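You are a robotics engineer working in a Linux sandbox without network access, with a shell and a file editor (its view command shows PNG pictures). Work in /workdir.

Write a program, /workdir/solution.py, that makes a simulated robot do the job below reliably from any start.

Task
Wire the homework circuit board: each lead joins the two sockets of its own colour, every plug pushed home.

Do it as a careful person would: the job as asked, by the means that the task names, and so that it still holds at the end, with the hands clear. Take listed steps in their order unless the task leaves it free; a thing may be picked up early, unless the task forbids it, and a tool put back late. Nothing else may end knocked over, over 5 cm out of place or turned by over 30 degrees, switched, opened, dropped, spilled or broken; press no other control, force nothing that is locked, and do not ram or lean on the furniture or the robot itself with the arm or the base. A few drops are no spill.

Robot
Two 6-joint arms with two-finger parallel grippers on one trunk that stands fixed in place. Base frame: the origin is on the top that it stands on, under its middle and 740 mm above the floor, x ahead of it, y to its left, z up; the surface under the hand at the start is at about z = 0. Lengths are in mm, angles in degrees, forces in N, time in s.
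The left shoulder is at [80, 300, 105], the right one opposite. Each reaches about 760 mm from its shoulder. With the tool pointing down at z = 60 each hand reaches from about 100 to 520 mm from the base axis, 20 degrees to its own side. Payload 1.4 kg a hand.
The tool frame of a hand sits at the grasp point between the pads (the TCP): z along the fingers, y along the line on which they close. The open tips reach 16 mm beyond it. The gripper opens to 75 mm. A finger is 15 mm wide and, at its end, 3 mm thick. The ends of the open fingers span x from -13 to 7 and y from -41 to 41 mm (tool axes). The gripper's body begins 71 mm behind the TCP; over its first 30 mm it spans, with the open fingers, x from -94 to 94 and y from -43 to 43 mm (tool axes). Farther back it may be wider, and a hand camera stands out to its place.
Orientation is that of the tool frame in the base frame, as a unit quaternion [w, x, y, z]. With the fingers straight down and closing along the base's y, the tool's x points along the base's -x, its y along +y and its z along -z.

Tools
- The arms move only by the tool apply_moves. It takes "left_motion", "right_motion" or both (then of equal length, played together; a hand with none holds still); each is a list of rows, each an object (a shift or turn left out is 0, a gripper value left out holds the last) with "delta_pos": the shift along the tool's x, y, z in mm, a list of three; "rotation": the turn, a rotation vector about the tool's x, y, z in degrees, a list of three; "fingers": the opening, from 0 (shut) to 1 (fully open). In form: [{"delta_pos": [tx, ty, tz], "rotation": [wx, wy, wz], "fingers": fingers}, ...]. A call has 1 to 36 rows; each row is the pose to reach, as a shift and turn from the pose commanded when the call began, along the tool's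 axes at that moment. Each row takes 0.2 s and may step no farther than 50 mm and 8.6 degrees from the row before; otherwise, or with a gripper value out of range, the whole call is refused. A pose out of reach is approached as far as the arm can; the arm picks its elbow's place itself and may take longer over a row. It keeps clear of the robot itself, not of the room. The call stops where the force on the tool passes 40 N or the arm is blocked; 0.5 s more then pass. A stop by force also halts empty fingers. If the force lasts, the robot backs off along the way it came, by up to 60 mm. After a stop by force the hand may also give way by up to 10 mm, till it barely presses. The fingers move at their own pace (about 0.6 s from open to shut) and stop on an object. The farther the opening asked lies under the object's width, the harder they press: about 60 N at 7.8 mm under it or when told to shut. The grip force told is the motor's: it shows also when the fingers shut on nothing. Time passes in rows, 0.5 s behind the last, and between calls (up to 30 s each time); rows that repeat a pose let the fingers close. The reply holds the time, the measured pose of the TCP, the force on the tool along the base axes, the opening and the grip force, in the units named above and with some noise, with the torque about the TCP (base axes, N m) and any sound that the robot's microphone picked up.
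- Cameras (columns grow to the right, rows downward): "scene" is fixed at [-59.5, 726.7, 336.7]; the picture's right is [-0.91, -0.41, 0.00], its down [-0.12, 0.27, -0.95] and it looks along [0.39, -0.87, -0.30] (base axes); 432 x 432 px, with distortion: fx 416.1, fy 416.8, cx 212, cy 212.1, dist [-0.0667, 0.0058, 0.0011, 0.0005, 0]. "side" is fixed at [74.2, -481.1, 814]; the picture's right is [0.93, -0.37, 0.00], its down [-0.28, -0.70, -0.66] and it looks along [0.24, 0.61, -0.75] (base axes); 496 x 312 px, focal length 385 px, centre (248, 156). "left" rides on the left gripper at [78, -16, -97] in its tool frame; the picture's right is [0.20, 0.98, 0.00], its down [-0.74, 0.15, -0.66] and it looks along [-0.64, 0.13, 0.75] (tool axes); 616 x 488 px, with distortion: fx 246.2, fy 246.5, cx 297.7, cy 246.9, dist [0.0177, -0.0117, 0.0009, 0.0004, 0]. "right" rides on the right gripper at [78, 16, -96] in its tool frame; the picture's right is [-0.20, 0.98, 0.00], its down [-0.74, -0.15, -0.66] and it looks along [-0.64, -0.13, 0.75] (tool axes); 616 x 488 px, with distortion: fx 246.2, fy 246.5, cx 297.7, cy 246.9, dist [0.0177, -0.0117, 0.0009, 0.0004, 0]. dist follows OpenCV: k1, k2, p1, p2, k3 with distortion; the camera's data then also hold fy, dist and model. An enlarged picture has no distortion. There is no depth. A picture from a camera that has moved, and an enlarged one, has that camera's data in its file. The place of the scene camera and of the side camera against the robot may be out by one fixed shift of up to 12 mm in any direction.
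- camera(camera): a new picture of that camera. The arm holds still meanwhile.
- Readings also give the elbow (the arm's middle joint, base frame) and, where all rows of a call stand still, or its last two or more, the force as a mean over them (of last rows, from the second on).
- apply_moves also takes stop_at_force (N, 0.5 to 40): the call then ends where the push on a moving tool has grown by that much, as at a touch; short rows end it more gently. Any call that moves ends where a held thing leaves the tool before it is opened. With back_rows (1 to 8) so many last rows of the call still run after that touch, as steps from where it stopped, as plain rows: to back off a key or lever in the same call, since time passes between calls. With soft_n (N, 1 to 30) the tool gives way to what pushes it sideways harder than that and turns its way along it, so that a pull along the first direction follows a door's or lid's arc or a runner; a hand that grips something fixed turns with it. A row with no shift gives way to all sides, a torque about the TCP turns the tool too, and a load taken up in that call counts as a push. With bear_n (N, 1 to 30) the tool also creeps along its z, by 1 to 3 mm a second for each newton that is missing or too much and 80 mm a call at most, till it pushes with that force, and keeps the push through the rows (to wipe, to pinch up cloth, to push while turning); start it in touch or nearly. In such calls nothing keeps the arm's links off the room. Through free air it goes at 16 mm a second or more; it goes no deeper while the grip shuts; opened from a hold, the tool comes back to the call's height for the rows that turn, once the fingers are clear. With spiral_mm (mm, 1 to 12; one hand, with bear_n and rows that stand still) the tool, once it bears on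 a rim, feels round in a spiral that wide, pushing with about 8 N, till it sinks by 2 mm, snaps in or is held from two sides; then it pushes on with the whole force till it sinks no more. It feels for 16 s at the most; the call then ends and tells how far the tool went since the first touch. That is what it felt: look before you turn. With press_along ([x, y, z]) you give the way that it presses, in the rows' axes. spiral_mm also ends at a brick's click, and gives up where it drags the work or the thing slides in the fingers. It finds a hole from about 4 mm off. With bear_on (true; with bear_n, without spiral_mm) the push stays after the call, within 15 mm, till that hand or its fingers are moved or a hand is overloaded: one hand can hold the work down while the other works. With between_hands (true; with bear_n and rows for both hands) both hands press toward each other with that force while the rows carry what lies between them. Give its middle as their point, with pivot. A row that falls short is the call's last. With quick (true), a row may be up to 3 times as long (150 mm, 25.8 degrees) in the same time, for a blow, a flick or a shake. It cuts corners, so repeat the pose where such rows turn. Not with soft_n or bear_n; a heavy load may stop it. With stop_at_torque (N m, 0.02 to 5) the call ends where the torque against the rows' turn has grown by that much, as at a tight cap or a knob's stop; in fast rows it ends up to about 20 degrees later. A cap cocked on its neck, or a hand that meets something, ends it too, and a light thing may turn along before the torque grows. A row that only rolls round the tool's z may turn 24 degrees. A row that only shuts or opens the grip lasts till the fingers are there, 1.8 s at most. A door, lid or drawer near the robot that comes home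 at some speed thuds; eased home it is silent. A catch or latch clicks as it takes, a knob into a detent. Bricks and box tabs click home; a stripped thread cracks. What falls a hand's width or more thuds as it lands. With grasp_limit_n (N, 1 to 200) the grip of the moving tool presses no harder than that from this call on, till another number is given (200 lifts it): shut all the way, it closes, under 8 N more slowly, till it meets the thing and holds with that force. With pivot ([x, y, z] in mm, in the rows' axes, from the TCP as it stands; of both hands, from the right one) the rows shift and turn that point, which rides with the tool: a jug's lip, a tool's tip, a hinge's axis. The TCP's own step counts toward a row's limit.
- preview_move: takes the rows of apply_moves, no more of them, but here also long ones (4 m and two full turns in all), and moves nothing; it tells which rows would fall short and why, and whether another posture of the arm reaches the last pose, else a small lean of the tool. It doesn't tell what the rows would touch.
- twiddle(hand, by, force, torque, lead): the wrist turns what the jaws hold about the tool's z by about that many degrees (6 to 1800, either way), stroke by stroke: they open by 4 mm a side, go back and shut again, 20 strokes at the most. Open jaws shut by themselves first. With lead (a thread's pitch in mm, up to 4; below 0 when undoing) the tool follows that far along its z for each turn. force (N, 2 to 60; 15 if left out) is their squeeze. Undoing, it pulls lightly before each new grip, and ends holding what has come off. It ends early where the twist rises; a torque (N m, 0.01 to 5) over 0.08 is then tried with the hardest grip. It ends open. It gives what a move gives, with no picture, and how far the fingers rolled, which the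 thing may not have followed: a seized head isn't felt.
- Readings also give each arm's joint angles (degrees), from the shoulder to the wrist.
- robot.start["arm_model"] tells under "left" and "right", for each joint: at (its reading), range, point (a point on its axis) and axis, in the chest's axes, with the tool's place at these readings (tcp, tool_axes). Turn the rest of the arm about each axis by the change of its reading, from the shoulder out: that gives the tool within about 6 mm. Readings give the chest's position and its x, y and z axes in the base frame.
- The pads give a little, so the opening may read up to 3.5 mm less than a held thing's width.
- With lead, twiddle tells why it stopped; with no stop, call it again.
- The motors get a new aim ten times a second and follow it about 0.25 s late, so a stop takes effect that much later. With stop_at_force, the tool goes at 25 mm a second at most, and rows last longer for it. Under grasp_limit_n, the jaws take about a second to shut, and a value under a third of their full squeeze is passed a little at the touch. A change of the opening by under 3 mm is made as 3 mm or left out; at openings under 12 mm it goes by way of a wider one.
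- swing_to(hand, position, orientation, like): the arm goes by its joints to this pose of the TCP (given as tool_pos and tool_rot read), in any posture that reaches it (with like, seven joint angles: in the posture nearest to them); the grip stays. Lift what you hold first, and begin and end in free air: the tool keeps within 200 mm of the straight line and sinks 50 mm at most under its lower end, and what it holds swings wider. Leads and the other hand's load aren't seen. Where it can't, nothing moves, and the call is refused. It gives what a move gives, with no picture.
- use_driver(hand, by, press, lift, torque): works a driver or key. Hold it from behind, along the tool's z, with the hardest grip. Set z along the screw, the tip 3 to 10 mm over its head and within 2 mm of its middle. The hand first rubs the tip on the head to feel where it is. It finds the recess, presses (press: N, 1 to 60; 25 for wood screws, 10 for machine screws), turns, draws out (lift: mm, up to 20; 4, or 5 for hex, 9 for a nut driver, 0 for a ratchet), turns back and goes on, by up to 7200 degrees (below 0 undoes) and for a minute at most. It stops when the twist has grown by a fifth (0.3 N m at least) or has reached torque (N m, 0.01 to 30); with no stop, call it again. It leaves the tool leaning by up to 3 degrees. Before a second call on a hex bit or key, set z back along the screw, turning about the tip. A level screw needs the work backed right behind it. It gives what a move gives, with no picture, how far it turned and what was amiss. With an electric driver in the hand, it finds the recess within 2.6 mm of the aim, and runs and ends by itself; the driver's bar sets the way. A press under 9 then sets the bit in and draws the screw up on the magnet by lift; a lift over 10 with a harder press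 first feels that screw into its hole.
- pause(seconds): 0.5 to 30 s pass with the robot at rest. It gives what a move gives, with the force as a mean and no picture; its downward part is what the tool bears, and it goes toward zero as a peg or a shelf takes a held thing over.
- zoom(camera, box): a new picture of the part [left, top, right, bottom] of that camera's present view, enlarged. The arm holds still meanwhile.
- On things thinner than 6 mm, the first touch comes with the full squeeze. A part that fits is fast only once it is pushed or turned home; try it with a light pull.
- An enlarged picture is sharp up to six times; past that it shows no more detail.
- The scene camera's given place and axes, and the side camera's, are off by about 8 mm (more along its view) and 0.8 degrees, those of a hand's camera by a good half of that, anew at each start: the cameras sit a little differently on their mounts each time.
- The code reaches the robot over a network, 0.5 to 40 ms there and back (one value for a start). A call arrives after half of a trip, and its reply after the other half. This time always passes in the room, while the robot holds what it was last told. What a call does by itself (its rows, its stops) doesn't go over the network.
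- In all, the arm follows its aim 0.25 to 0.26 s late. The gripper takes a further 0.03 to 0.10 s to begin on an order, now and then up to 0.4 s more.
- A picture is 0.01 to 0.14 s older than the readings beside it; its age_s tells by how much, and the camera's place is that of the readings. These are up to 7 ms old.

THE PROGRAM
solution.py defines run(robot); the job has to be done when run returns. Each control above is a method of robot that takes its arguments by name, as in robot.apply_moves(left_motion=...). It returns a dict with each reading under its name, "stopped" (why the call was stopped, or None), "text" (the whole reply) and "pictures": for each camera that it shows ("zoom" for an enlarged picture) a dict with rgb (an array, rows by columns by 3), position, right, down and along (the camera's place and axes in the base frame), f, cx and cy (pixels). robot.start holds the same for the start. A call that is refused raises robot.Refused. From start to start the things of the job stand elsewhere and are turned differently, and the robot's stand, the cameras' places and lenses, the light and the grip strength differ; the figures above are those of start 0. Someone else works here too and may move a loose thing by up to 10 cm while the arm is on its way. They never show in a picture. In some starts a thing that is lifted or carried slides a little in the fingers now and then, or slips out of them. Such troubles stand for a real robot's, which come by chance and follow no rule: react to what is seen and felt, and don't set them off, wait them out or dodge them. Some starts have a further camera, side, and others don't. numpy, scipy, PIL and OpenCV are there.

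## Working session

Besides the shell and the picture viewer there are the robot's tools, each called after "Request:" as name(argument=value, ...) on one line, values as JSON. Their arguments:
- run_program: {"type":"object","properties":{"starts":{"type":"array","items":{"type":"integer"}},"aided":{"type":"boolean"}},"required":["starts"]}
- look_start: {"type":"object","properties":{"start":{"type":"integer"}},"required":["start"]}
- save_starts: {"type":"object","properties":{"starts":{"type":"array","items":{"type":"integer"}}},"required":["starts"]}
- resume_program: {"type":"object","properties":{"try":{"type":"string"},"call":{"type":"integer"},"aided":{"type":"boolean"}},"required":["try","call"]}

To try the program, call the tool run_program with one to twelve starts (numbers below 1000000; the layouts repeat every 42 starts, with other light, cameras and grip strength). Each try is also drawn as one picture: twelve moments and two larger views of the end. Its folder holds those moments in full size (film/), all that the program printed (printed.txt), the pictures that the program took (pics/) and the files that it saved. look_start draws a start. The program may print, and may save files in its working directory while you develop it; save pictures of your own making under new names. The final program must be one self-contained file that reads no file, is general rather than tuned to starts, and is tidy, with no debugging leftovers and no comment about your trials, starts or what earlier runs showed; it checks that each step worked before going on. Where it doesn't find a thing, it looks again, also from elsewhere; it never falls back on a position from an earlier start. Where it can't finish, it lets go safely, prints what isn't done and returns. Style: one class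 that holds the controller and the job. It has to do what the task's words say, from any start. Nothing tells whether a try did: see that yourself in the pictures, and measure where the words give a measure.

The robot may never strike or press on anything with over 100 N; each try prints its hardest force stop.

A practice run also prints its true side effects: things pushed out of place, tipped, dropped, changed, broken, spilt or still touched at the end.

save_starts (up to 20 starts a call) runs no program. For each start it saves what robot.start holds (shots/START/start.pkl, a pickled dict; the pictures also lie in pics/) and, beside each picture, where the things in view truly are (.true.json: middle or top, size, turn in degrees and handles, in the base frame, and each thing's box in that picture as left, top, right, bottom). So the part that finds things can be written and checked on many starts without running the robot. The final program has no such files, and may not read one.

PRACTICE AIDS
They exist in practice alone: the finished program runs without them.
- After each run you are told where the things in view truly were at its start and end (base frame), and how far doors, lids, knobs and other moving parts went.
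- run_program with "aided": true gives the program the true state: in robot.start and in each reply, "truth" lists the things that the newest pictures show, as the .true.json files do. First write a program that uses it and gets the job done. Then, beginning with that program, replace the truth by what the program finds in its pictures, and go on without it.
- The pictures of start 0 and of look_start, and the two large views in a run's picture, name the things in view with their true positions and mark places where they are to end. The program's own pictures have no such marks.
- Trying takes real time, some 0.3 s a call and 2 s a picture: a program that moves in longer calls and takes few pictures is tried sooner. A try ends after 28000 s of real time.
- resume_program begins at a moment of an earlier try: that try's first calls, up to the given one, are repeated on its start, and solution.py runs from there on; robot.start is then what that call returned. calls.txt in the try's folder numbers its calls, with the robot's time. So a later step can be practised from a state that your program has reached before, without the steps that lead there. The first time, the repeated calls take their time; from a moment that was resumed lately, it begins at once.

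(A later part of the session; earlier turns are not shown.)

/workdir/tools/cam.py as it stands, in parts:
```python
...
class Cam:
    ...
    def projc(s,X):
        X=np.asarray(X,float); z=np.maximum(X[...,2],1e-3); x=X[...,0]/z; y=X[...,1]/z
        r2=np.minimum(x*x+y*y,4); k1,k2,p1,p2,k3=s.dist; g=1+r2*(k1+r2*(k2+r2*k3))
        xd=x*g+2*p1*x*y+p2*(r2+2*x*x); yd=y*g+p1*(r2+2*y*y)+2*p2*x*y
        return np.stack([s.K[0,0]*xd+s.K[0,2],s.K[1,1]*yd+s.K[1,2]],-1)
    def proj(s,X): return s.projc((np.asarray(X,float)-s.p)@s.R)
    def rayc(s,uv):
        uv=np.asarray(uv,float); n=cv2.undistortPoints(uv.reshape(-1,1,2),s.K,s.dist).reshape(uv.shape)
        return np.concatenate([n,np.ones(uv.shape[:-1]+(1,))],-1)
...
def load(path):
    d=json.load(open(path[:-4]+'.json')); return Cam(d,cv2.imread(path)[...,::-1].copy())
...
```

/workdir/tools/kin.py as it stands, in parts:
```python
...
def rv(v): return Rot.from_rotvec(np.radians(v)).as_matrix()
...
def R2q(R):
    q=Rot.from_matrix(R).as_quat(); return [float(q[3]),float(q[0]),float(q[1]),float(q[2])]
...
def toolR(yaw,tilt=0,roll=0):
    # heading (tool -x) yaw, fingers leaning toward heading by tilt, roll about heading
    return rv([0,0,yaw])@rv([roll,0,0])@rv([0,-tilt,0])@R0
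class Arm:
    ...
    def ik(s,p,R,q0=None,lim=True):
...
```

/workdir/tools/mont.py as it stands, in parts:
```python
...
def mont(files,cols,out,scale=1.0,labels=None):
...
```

View /workdir/viz/b.png

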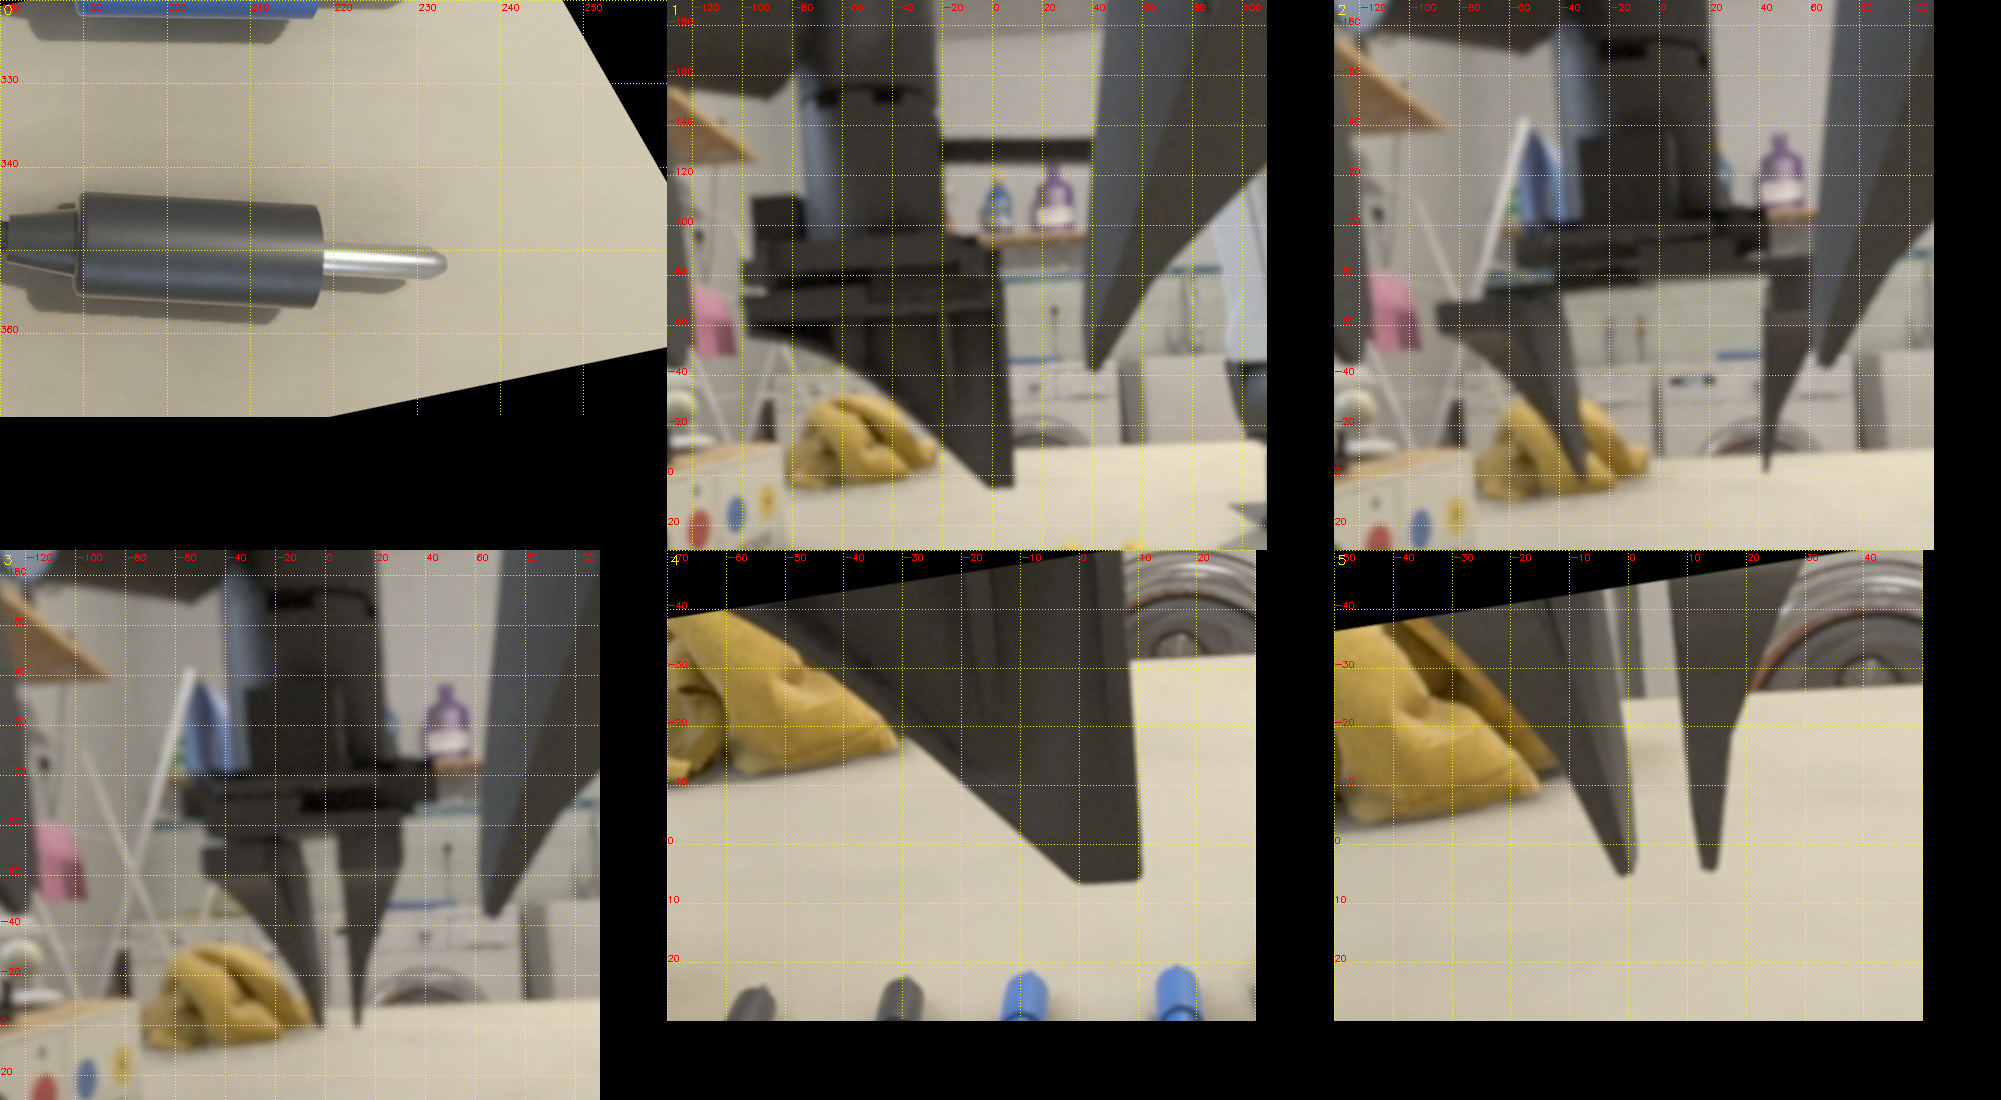

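```bash
cd /workdir; cat > tools/board.py <<'E'
import numpy as np, cv2
from kin import rv, Rot
S=41.37; RD=12.2; HW=39.24; TOP=32.49; BOT=-38.27; ZS=45.
ORDER='ybrkrybk'
COL={'y':(190,150,25),'b':(50,90,165),'r':(170,35,35),'k':(50,48,45)}
# board frame: x into the panel, y to the left, z up, origin in the middle of the socket row
SOCK=np.array([[0,(3.5-k)*S,0] for k in range(8)])
def logim(rgb): return np.log(rgb.astype(np.float32)+8)
def feat(L): return np.stack([L[...,0]-L[...,1],L[...,2]-L[...,1],L.mean(-1)*.7],-1)
def samp(im,uv):
    sh=uv.shape[:-1]; m=uv.reshape(-1,sh[-1],2).astype(np.float32)
    return cv2.remap(im,m[...,0],m[...,1],cv2.INTER_LINEAR,borderMode=cv2.BORDER_REPLICATE).reshape(sh+im.shape[2:])
def template(step):
    u,v=np.meshgrid(np.arange(-168,168.1,1.),np.arange(20,-20.1,-1.))
    T=np.zeros(u.shape+(3,),np.uint8)+np.uint8((175,172,160))
    for k,c in enumerate(ORDER): T[np.hypot(u+SOCK[k,1],v)<RD]=COL[c]
    T=feat(logim(T)); return cv2.GaussianBlur(T,(0,0),step/2)[::step,::step].copy()
def coarse(c,top=3):
    step=4; T=template(step); F=feat(logim(c.rgb)); F=cv2.GaussianBlur(F,(0,0),1)
    u,v=np.meshgrid(np.arange(-420,421,step),np.arange(72,-73,-step)); out=[]
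    for yaw in range(-30,31,6):
      for roll in (-3,0,3):
        R=rv([0,0,yaw])@rv([roll,0,0])
        for d in 150*1.035**np.arange(36):
            t=np.r_[c.p[:2],ZS]+R@[d,0,0]
            X=t+np.stack([0*u,-u,v],-1)@R.T
            m=cv2.matchTemplate(samp(F,c.proj(X)),T,cv2.TM_CCOEFF_NORMED)
            _,sc,_,(i,j)=cv2.minMaxLoc(m)
            out.append((sc,R,X[j+T.shape[0]//2,i+T.shape[1]//2]))
    out.sort(key=lambda o:-o[0]); return out[:top]
def model():
    P=[];N=[];K=[]
    for k in range(8):
        for a in np.arange(24)*np.pi/12:
            n=np.array([0,np.cos(a),np.sin(a)]); P.append(SOCK[k]+RD*n); N.append(n); K.append(k)
    for f in range(4):
        yc=(1.5-f)*2*S
        for y in np.linspace(-34,34,10):
            for z in (TOP,BOT): P.append([0,yc+y,z]); N.append([0,0,1]); K.append(-1)
    return np.array(P,float),np.array(N,float),np.array(K)
MP,MN,MK=model()
CH=np.array([{'y':2,'b':0,'r':1,'k':1}[c] for c in ORDER]+[1])
def measure(c,L,Rb,tb,reach):
    # Rb,tb: board in camera frame
    s=np.linspace(-reach-2,reach+2,int((reach+2)*8)+1); ds=s[1]-s[0]
    X=(MP[:,None]+s[None,:,None]*MN[:,None])@Rb.T+tb
    uv=c.projc(X); h,w=L.shape[:2]
    ok=((uv[...,0]>1)&(uv[...,0]<w-2)&(uv[...,1]>1)&(uv[...,1]<h-2)&(X[...,2]>20)).all(1)
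    V=samp(L,uv); n=np.arange(len(MP))
    ppm=np.linalg.norm(uv[:,-1]-uv[:,0],axis=1)/(s[-1]-s[0])
    lin=np.exp(V[n,:,CH[MK]]); g=np.log(lin); k=int(round(1.5/ds))
    ins=V[:,:-2*k]; outs=V[:,2*k:]; mid=V[:,k:-k]
    fi=feat(ins); fo=feat(outs); d=fi-fo
    ref=np.array([feat(logim(np.array(COL[cc])))-feat(logim(np.array((175,172,160)))) for cc in ORDER]+[[0,0,1]])[MK]
    nr=np.linalg.norm(ref,axis=1); along=(d*ref[:,None]).sum(-1)/nr[:,None]**2
    cos=along*nr[:,None]/(np.linalg.norm(d,axis=-1)+1e-6)
    pale=(np.abs(fo[...,0])<.3)&(np.abs(fo[...,1]+.1)<.4)
    grad=lin[:,k+2:len(s)-k+2]-lin[:,k-2:len(s)-k-2]
    disc=np.where((cos>.8)&(along>.25)&pale,grad,0)
    ridge=np.minimum(g[:,:-2*k],g[:,2*k:])-g[:,k:-k]
    ridge=np.where((ridge>.04)&(np.abs(g[:,:-2*k]-g[:,2*k:])<.25)&pale,(g[:,:-2*k]+g[:,2*k:])/2-g[:,k:-k],0)
    sc=np.where((MK>=0)[:,None],disc,ridge); j=sc.argmax(1); best=sc[n,j]
    wgt=np.clip(sc-.6*best[:,None],0,None)*(np.abs(np.arange(sc.shape[1])-j[:,None])<=k)
    off=(wgt*s[k:-k]).sum(1)/(wgt.sum(1)+1e-9)
    ok&=(best>0)&(j>0)&(j<sc.shape[1]-1)
    return ok,c.rayc(c.projc((MP+off[:,None]*MN)@Rb.T+tb)),ppm
def resid(rays,ok,Rb,tb):
    o=-tb@Rb; r=rays[ok]@Rb; X=o+r*(-o[0]/r[:,:1]); k=MK[ok]
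    return np.where(k>=0,np.linalg.norm(X-SOCK[k],axis=1)-RD,X[:,2]-MP[ok,2])
def refine(c,Rb,tb,reaches=(8,5,3,1.5),sig=(15,4)):
    L=logim(c.rgb); x=np.zeros(6)
    def pose(x):
        D=rv(x[3:]); piv=np.array([0,0,120.]); return D@Rb,D@(tb-piv)+piv+x[:3]
    pw=np.r_[[1/sig[0]]*3,[1/sig[1]]*3]
    for reach in reaches:
        ok,rays,ppm=measure(c,L,*pose(x),reach if reach<6 else reach)
        if ok.sum()<20: return None
        use=ok&((MK>=0)|(reach<=3))
        for it in range(6):
            e=resid(rays,use,*pose(x))
            J=np.stack([(resid(rays,use,*pose(x+1e-3*d))-e)/1e-3 for d in np.eye(6)],1)
            sc=max(.25,reach/(2+it)); w=1/(1+(e/sc)**2)**2/(.5**2)
            H=J.T@(J*w[:,None])+np.diag(pw**2)
            x=x-np.linalg.solve(H,J.T@(w*e)+pw**2*x)
    e=resid(rays,ok,*pose(x)); inl=np.zeros(len(ok),bool); inl[np.where(ok)[0][np.abs(e)<.6]]=True
    return dict(R=pose(x)[0],t=pose(x)[1],inl=inl,ok=ok,rays=rays,rms=np.sqrt(np.mean(e[np.abs(e)<.6]**2)),H=H)
def draw(c,f):
    im=cv2.resize(c.rgb[...,::-1],None,fx=2,fy=2,interpolation=cv2.INTER_CUBIC)
    if f is None: return im
    for p,i,o in zip(c.projc(MP@f['R'].T+f['t']),f['inl'],f['ok']):
        if np.abs(p).max()<3000: cv2.circle(im,tuple(np.int32(p*2+.5+.5)),1,(0,255,0) if i else (0,0,255) if o else (255,0,255),-1)
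    return im
E
cat > /tmp/t.py <<'E'
import sys,glob,pickle,time; sys.path.insert(0,'/workdir/tools')
from cam import *; from kin import *; from mont import mont; import board
np.set_printoptions(precision=2,suppress=True)
ims=[]
for f in ['005_start0/pics/017_left','004_start0/pics/003_left','004_start0/pics/005_left','004_start0/pics/008_left']:
    c=load('/workdir/runs/'+f+'.png'); t0=time.time()
    sc,R,t=board.coarse(c)[0]; t1=time.time()
    r=board.refine(c,c.R.T@R,c.R.T@(t-c.p))
    print(f,sc,t,t1-t0,time.time()-t1)
    if r: print('  ',r['inl'].sum(),r['ok'].sum(),r['rms'],c.p+c.R@r['t'],np.degrees(Rot.from_matrix(c.R@r['R']).as_rotvec()))
    ims.append(board.draw(c,r))
mont(ims,2,'/workdir/viz/b.png',.7)
E
python3 /tmp/t.py
```

```text
005_start0/pics/017_left 0.8697917461395264 [467.73  95.69  56.56] 2.9020256996154785 0.020467519760131836
   271 271 0.19433906644507748 [471.26  95.64  55.77] [-2.43 -1.26  7.65]
004_start0/pics/003_left 0.4655654728412628 [477.47  94.82  52.55] 2.795994520187378 0.017680883407592773
   126 137 0.2928296454586849 [476.1   93.14  54.57] [-2.85 -1.36  7.66]
004_start0/pics/005_left 0.46001163125038147 [471.37  99.7   54.25] 2.782949686050415 0.018198251724243164
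   159 162 0.22271702881731303 [472.68  97.97  55.49] [-2.58 -1.86  7.52]
004_start0/pics/008_left 0.5317361950874329 [471.12  97.93  57.  ] 2.824948787689209 0.019135713577270508
   167 167 0.1464258213787437 [472.21 100.36  55.49] [-2.36 -1.53  7.4 ]
```

View /workdir/viz/b.png

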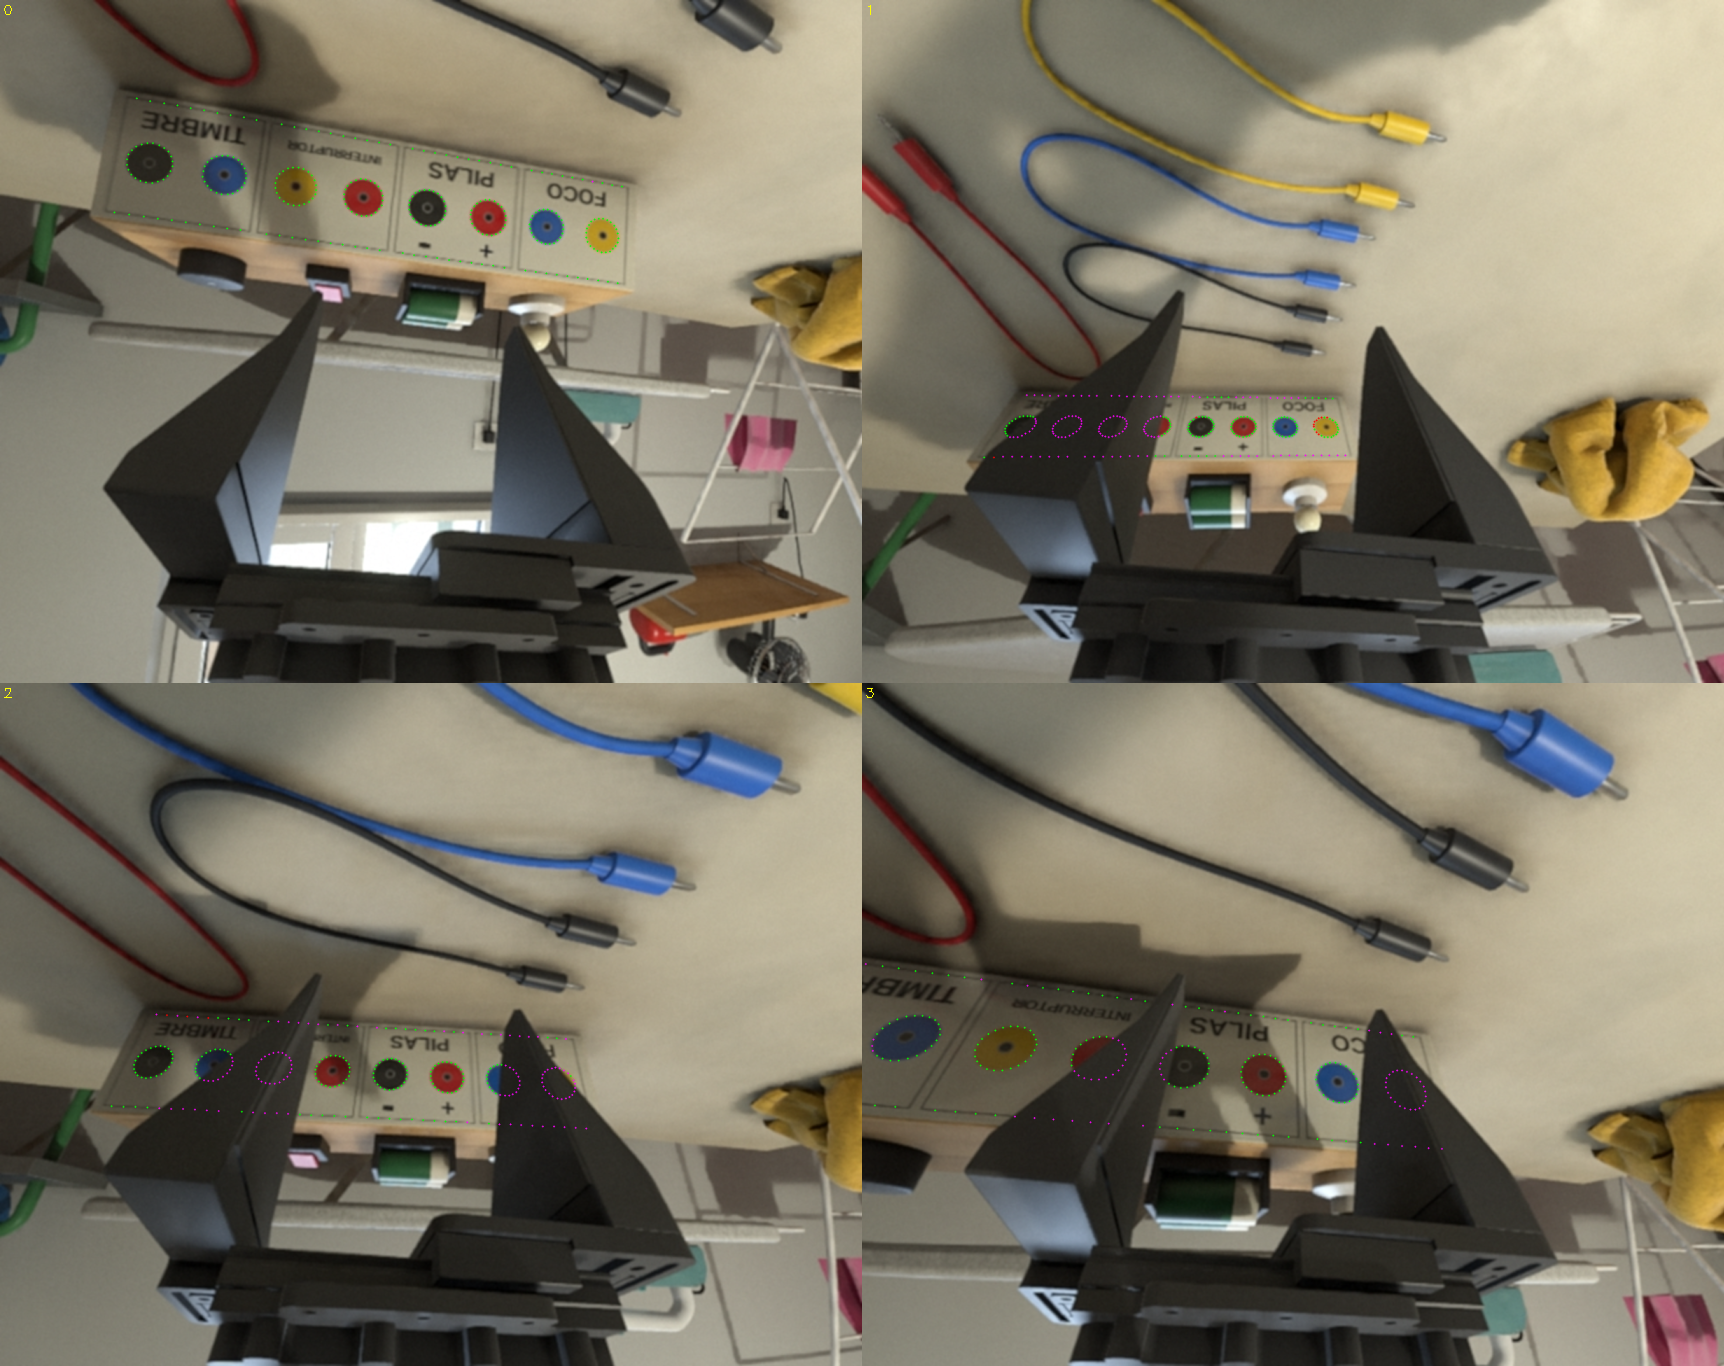

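```bash
cd /workdir; cat > solution.py <<'E'
import numpy as np, pickle, os, sys
sys.path.insert(0,'/workdir/tools')
from kin import *
def run(robot):
    log=[]; st=robot.start
    b=[t for t in st['truth'] if 'board' in t['name']][0]
    Rb=rv([0,0,b['yaw']+90]); tb=np.r_[b['centre'][:2],45.]+Rb@[-50,0,0]
    arms={h:Arm(st['arm_model'][h],np.array(st['chest position'])) for h in ('left','right')}
    rng=np.random.default_rng(1)
    robot.apply_moves(left_motion=[{'delta_pos':[3*k,0,-7*k]} for k in (1,2,3,4)])
    robot.apply_moves(left_motion=[{'delta_pos':[30*k,0,-4*k]} for k in (1,2,3,4)])
    for h in ('left','right'):
        n=0
        while n<16:
            loc=np.array([rng.uniform(-220,-80),rng.uniform(-200,200),rng.uniform(30,120)])
            p=tb+Rb@loc
            yaw=np.degrees(np.arctan2(*(tb-p)[1::-1]))*rng.uniform(0.3,1)+rng.uniform(-30,30); tilt=rng.uniform(5,50)
            R=toolR(yaw,tilt,rng.uniform(-10,10))
            q,e=arms[h].ik(p,R)
            if e>.5 or (q<arms[h].rng[:,0]+6).any() or (q>arms[h].rng[:,1]-6).any(): continue
            if (p+R@[78,0,-97])[0]<130: continue
            try: r=robot.swing_to(hand=h,position=p.tolist(),orientation=R2q(R))
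            except robot.Refused as e: print(e); continue
            r=robot.pause(seconds=.5)
            c=robot.camera(camera=h); n+=1
            log.append((h,r,c))
        robot.swing_to(hand=h,position=[230,350 if h=='left' else -330,150],orientation=R2q(toolR(0,10)))
    pickle.dump((st,Rb,tb,log),open('log.pkl','wb'))
E
```

```text
(no output)
```

Request:
run_program(starts=[0,1,2,3], aided=true)

```text
start 0: the program ran to its end; ended at 72 s after 100 calls; force stops 0; side effects: none; picture: runs/007_start0/film.png
truly, at the start (base frame, mm): yellow test lead middle [212.0, 104.0, 6.0]; yellow banana plug middle [201.0, 231.0, 6.0], turned -1.0 degrees; yellow banana plug middle [242.0, 230.0, 6.0], turned -1.0 degrees; blue test lead middle [286.0, 86.0, 4.0]; blue banana plug middle [271.0, 212.0, 6.0], turned 0.0 degrees; blue banana plug middle [312.0, 212.0, 6.0], turned 0.0 degrees; red test lead middle [391.0, -26.0, 4.0]; black test lead middle [352.0, 93.0, 4.0]; black banana plug middle [346.0, 212.0, 6.0], turned -3.0 degrees; black banana plug middle [386.0, 210.0, 6.0], turned -3.0 degrees; homework circuit board middle [520.0, 115.0, 62.0], turned -82.0 degrees; yellow fish t-shirt middle [476.0, 628.0, 32.0], its own corners (two of the hem, then the upper outer ends) [[458.0, 619.0, 21.0], [479.0, 613.0, 1.0], [495.0, 688.0, 1.0], [500.0, 523.0, 8.0]], the middle of its top edge [538.0, 624.0, 1.0], 19% lying open
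truly, at the end (base frame, mm): yellow test lead middle [212.0, 104.0, 6.0]; yellow banana plug middle [201.0, 231.0, 6.0], turned -1.0 degrees; yellow banana plug middle [242.0, 230.0, 6.0], turned -1.0 degrees; blue test lead middle [286.0, 86.0, 4.0]; blue banana plug middle [271.0, 212.0, 6.0], turned 0.0 degrees; blue banana plug middle [312.0, 212.0, 6.0], turned 0.0 degrees; red test lead middle [391.0, -26.0, 4.0]; red banana plug middle [300.0, -99.0, 6.0], turned 122.0 degrees; red banana plug middle [279.0, -64.0, 6.0], turned 122.0 degrees; black test lead middle [352.0, 93.0, 4.0]; black banana plug middle [346.0, 212.0, 6.0], turned -3.0 degrees; black banana plug middle [386.0, 210.0, 6.0], turned -3.0 degrees; homework circuit board middle [520.0, 115.0, 62.0], turned -82.0 degrees; yellow fish t-shirt middle [476.0, 628.0, 32.0], its own corners (two of the hem, then the upper outer ends) [[458.0, 619.0, 21.0], [479.0, 613.0, 1.0], [495.0, 688.0, 1.0], [500.0, 523.0, 8.0]], the middle of its top edge [538.0, 624.0, 1.0], 19% lying open

start 1: the program ran to its end; ended at 74 s after 100 calls; force stops 0; side effects: none; picture: runs/007_start1/film.png
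truly, at the start (base frame, mm): yellow test lead middle [205.0, 155.0, 5.0]; yellow banana plug middle [165.0, 278.0, 6.0], turned 7.0 degrees; yellow banana plug middle [206.0, 283.0, 6.0], turned 7.0 degrees; blue test lead middle [272.0, 171.0, 5.0]; blue banana plug middle [264.0, 296.0, 6.0], turned -3.0 degrees; blue banana plug middle [305.0, 294.0, 6.0], turned -2.0 degrees; red test lead middle [332.0, -189.0, 5.0]; red banana plug middle [216.0, -208.0, 6.0], turned 90.0 degrees; red banana plug middle [216.0, -168.0, 6.0], turned 90.0 degrees; black test lead middle [257.0, 97.0, 5.0]; black banana plug middle [291.0, 211.0, 6.0], turned -22.0 degrees; black banana plug middle [328.0, 195.0, 6.0], turned -22.0 degrees; homework circuit board middle [466.0, 117.0, 62.0], turned -107.0 degrees; yellow fish t-shirt middle [426.0, 628.0, 32.0], its own corners (two of the hem, then the upper outer ends) [[408.0, 619.0, 21.0], [429.0, 613.0, 1.0], [445.0, 688.0, 1.0], [450.0, 523.0, 8.0]], the middle of its top edge [488.0, 624.0, 1.0], 19% lying open
truly, at the end (base frame, mm): yellow test lead middle [205.0, 155.0, 5.0]; yellow banana plug middle [165.0, 278.0, 6.0], turned 7.0 degrees; yellow banana plug middle [206.0, 283.0, 6.0], turned 7.0 degrees; blue test lead middle [272.0, 171.0, 5.0]; blue banana plug middle [264.0, 296.0, 6.0], turned -3.0 degrees; blue banana plug middle [305.0, 294.0, 6.0], turned -2.0 degrees; red test lead middle [332.0, -189.0, 5.0]; red banana plug middle [216.0, -208.0, 6.0], turned 90.0 degrees; red banana plug middle [216.0, -168.0, 6.0], turned 90.0 degrees; black test lead middle [257.0, 97.0, 5.0]; black banana plug middle [291.0, 211.0, 6.0], turned -22.0 degrees; black banana plug middle [328.0, 195.0, 6.0],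 turned -22.0 degrees; homework circuit board middle [457.0, 132.0, 62.0], turned -112.0 degrees; yellow fish t-shirt middle [426.0, 628.0, 32.0], its own corners (two of the hem, then the upper outer ends) [[408.0, 619.0, 21.0], [429.0, 613.0, 1.0], [445.0, 688.0, 1.0], [450.0, 523.0, 8.0]], the middle of its top edge [488.0, 624.0, 1.0], 19% lying open

start 2: the program ran to its end; ended at 78 s after 101 calls; force stops 0; side effects: none; picture: runs/007_start2/film.png
truly, at the start (base frame, mm): yellow test lead middle [167.0, 85.0, 6.0]; yellow banana plug middle [153.0, 212.0, 6.0], turned 0.0 degrees; yellow banana plug middle [193.0, 212.0, 6.0], turned 0.0 degrees; blue test lead middle [237.0, 86.0, 4.0]; blue banana plug middle [221.0, 212.0, 6.0], turned 0.0 degrees; blue banana plug middle [263.0, 212.0, 6.0], turned 0.0 degrees; red test lead middle [252.0, -237.0, 5.0]; red banana plug middle [139.0, -207.0, 6.0], turned 66.0 degrees; red banana plug middle [155.0, -170.0, 6.0], turned 66.0 degrees; black test lead middle [286.0, 155.0, 7.0]; black banana plug middle [303.0, 273.0, 6.0], turned -15.0 degrees; black banana plug middle [342.0, 262.0, 6.0], turned -15.0 degrees; homework circuit board middle [448.0, 159.0, 62.0], turned -84.0 degrees; yellow fish t-shirt middle [426.0, 628.0, 32.0], its own corners (two of the hem, then the upper outer ends) [[408.0, 619.0, 21.0], [429.0, 613.0, 1.0], [445.0, 688.0, 1.0], [450.0, 523.0, 8.0]], the middle of its top edge [488.0, 624.0, 1.0], 19% lying open; notions tray middle [200.0, -190.0, -200.0], turned 0.0 degrees
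truly, at the end (base frame, mm): yellow test lead middle [167.0, 85.0, 6.0]; yellow banana plug middle [153.0, 212.0, 6.0], turned 0.0 degrees; yellow banana plug middle [193.0, 212.0, 6.0], turned 0.0 degrees; blue test lead middle [237.0, 86.0, 4.0]; blue banana plug middle [221.0, 212.0, 6.0], turned 0.0 degrees; blue banana plug middle [263.0, 212.0, 6.0], turned 0.0 degrees; red test lead middle [252.0, -237.0, 5.0]; red banana plug middle [139.0, -207.0, 6.0], turned 66.0 degrees; red banana plug middle [155.0, -170.0, 6.0], turned 66.0 degrees; black test lead middle [286.0, 155.0, 7.0]; black banana plug middle [303.0, 273.0, 6.0], turned -15.0 degrees; black banana plug middle [342.0, 262.0, 6.0], turned -15.0 degrees; homework circuit board middle [448.0, 159.0, 62.0], turned -84.0 degrees; yellow fish t-shirt middle [426.0, 628.0, 32.0], its own corners (two of the hem, then the upper outer ends) [[408.0, 619.0, 21.0], [429.0, 613.0, 1.0], [445.0, 688.0, 1.0], [450.0, 523.0, 8.0]], the middle of its top edge [488.0, 624.0, 1.0], 19% lying open; notions tray middle [200.0, -190.0, -200.0], turned 0.0 degrees
it found no way there; nothing moved

start 3: the program ran to its end; ended at 74 s after 100 calls; force stops 0; side effects: none; picture: runs/007_start3/film.png
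truly, at the start (base frame, mm): yellow test lead middle [226.0, 56.0, 5.0]; yellow banana plug middle [201.0, 182.0, 6.0], turned 2.0 degrees; yellow banana plug middle [243.0, 184.0, 6.0], turned 2.0 degrees; blue test lead middle [272.0, 121.0, 5.0]; blue banana plug middle [290.0, 248.0, 6.0], turned -19.0 degrees; blue banana plug middle [327.0, 235.0, 6.0], turned -19.0 degrees; red test lead middle [381.0, -256.0, 5.0]; red banana plug middle [264.0, -263.0, 6.0], turned 84.0 degrees; red banana plug middle [269.0, -223.0, 6.0], turned 84.0 degrees; black test lead middle [354.0, 41.0, 3.0]; black banana plug middle [331.0, 158.0, 6.0], turned 4.0 degrees; black banana plug middle [372.0, 161.0, 6.0], turned 4.0 degrees; homework circuit board middle [476.0, 68.0, 62.0], turned -96.0 degrees; yellow fish t-shirt middle [476.0, 578.0, 32.0], its own corners (two of the hem, then the upper outer ends) [[458.0, 569.0, 21.0], [479.0, 563.0, 1.0], [495.0, 638.0, 1.0], [500.0, 473.0, 8.0]], the middle of its top edge [538.0, 574.0, 1.0], 19% lying open
truly, at the end (base frame, mm): yellow test lead middle [226.0, 56.0, 5.0]; yellow banana plug middle [201.0, 182.0, 6.0], turned 2.0 degrees; yellow banana plug middle [243.0, 184.0, 6.0], turned 2.0 degrees; blue test lead middle [272.0, 121.0, 5.0]; blue banana plug middle [290.0, 248.0, 6.0], turned -19.0 degrees; blue banana plug middle [327.0, 235.0, 6.0], turned -19.0 degrees; red test lead middle [381.0, -256.0, 5.0]; red banana plug middle [264.0, -263.0, 6.0], turned 84.0 degrees; red banana plug middle [269.0, -223.0, 6.0], turned 84.0 degrees; black test lead middle [354.0, 41.0, 3.0]; black banana plug middle [331.0, 158.0, 6.0], turned 4.0 degrees; black banana plug middle [372.0, 161.0, 6.0], turned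 4.0 degrees; yellow fish t-shirt middle [476.0, 578.0, 32.0], its own corners (two of the hem, then the upper outer ends) [[458.0, 569.0, 21.0], [479.0, 563.0, 1.0], [495.0, 638.0, 1.0], [500.0, 473.0, 8.0]], the middle of its top edge [538.0, 574.0, 1.0], 19% lying open; homework circuit board middle [476.0, 68.0, 62.0], turned -96.0 degrees
```

```bash
cd /workdir; ls runs
```

```text
003_start0
004_start0
005_start0
006_start0
007_start0
007_start1
007_start2
007_start3
```

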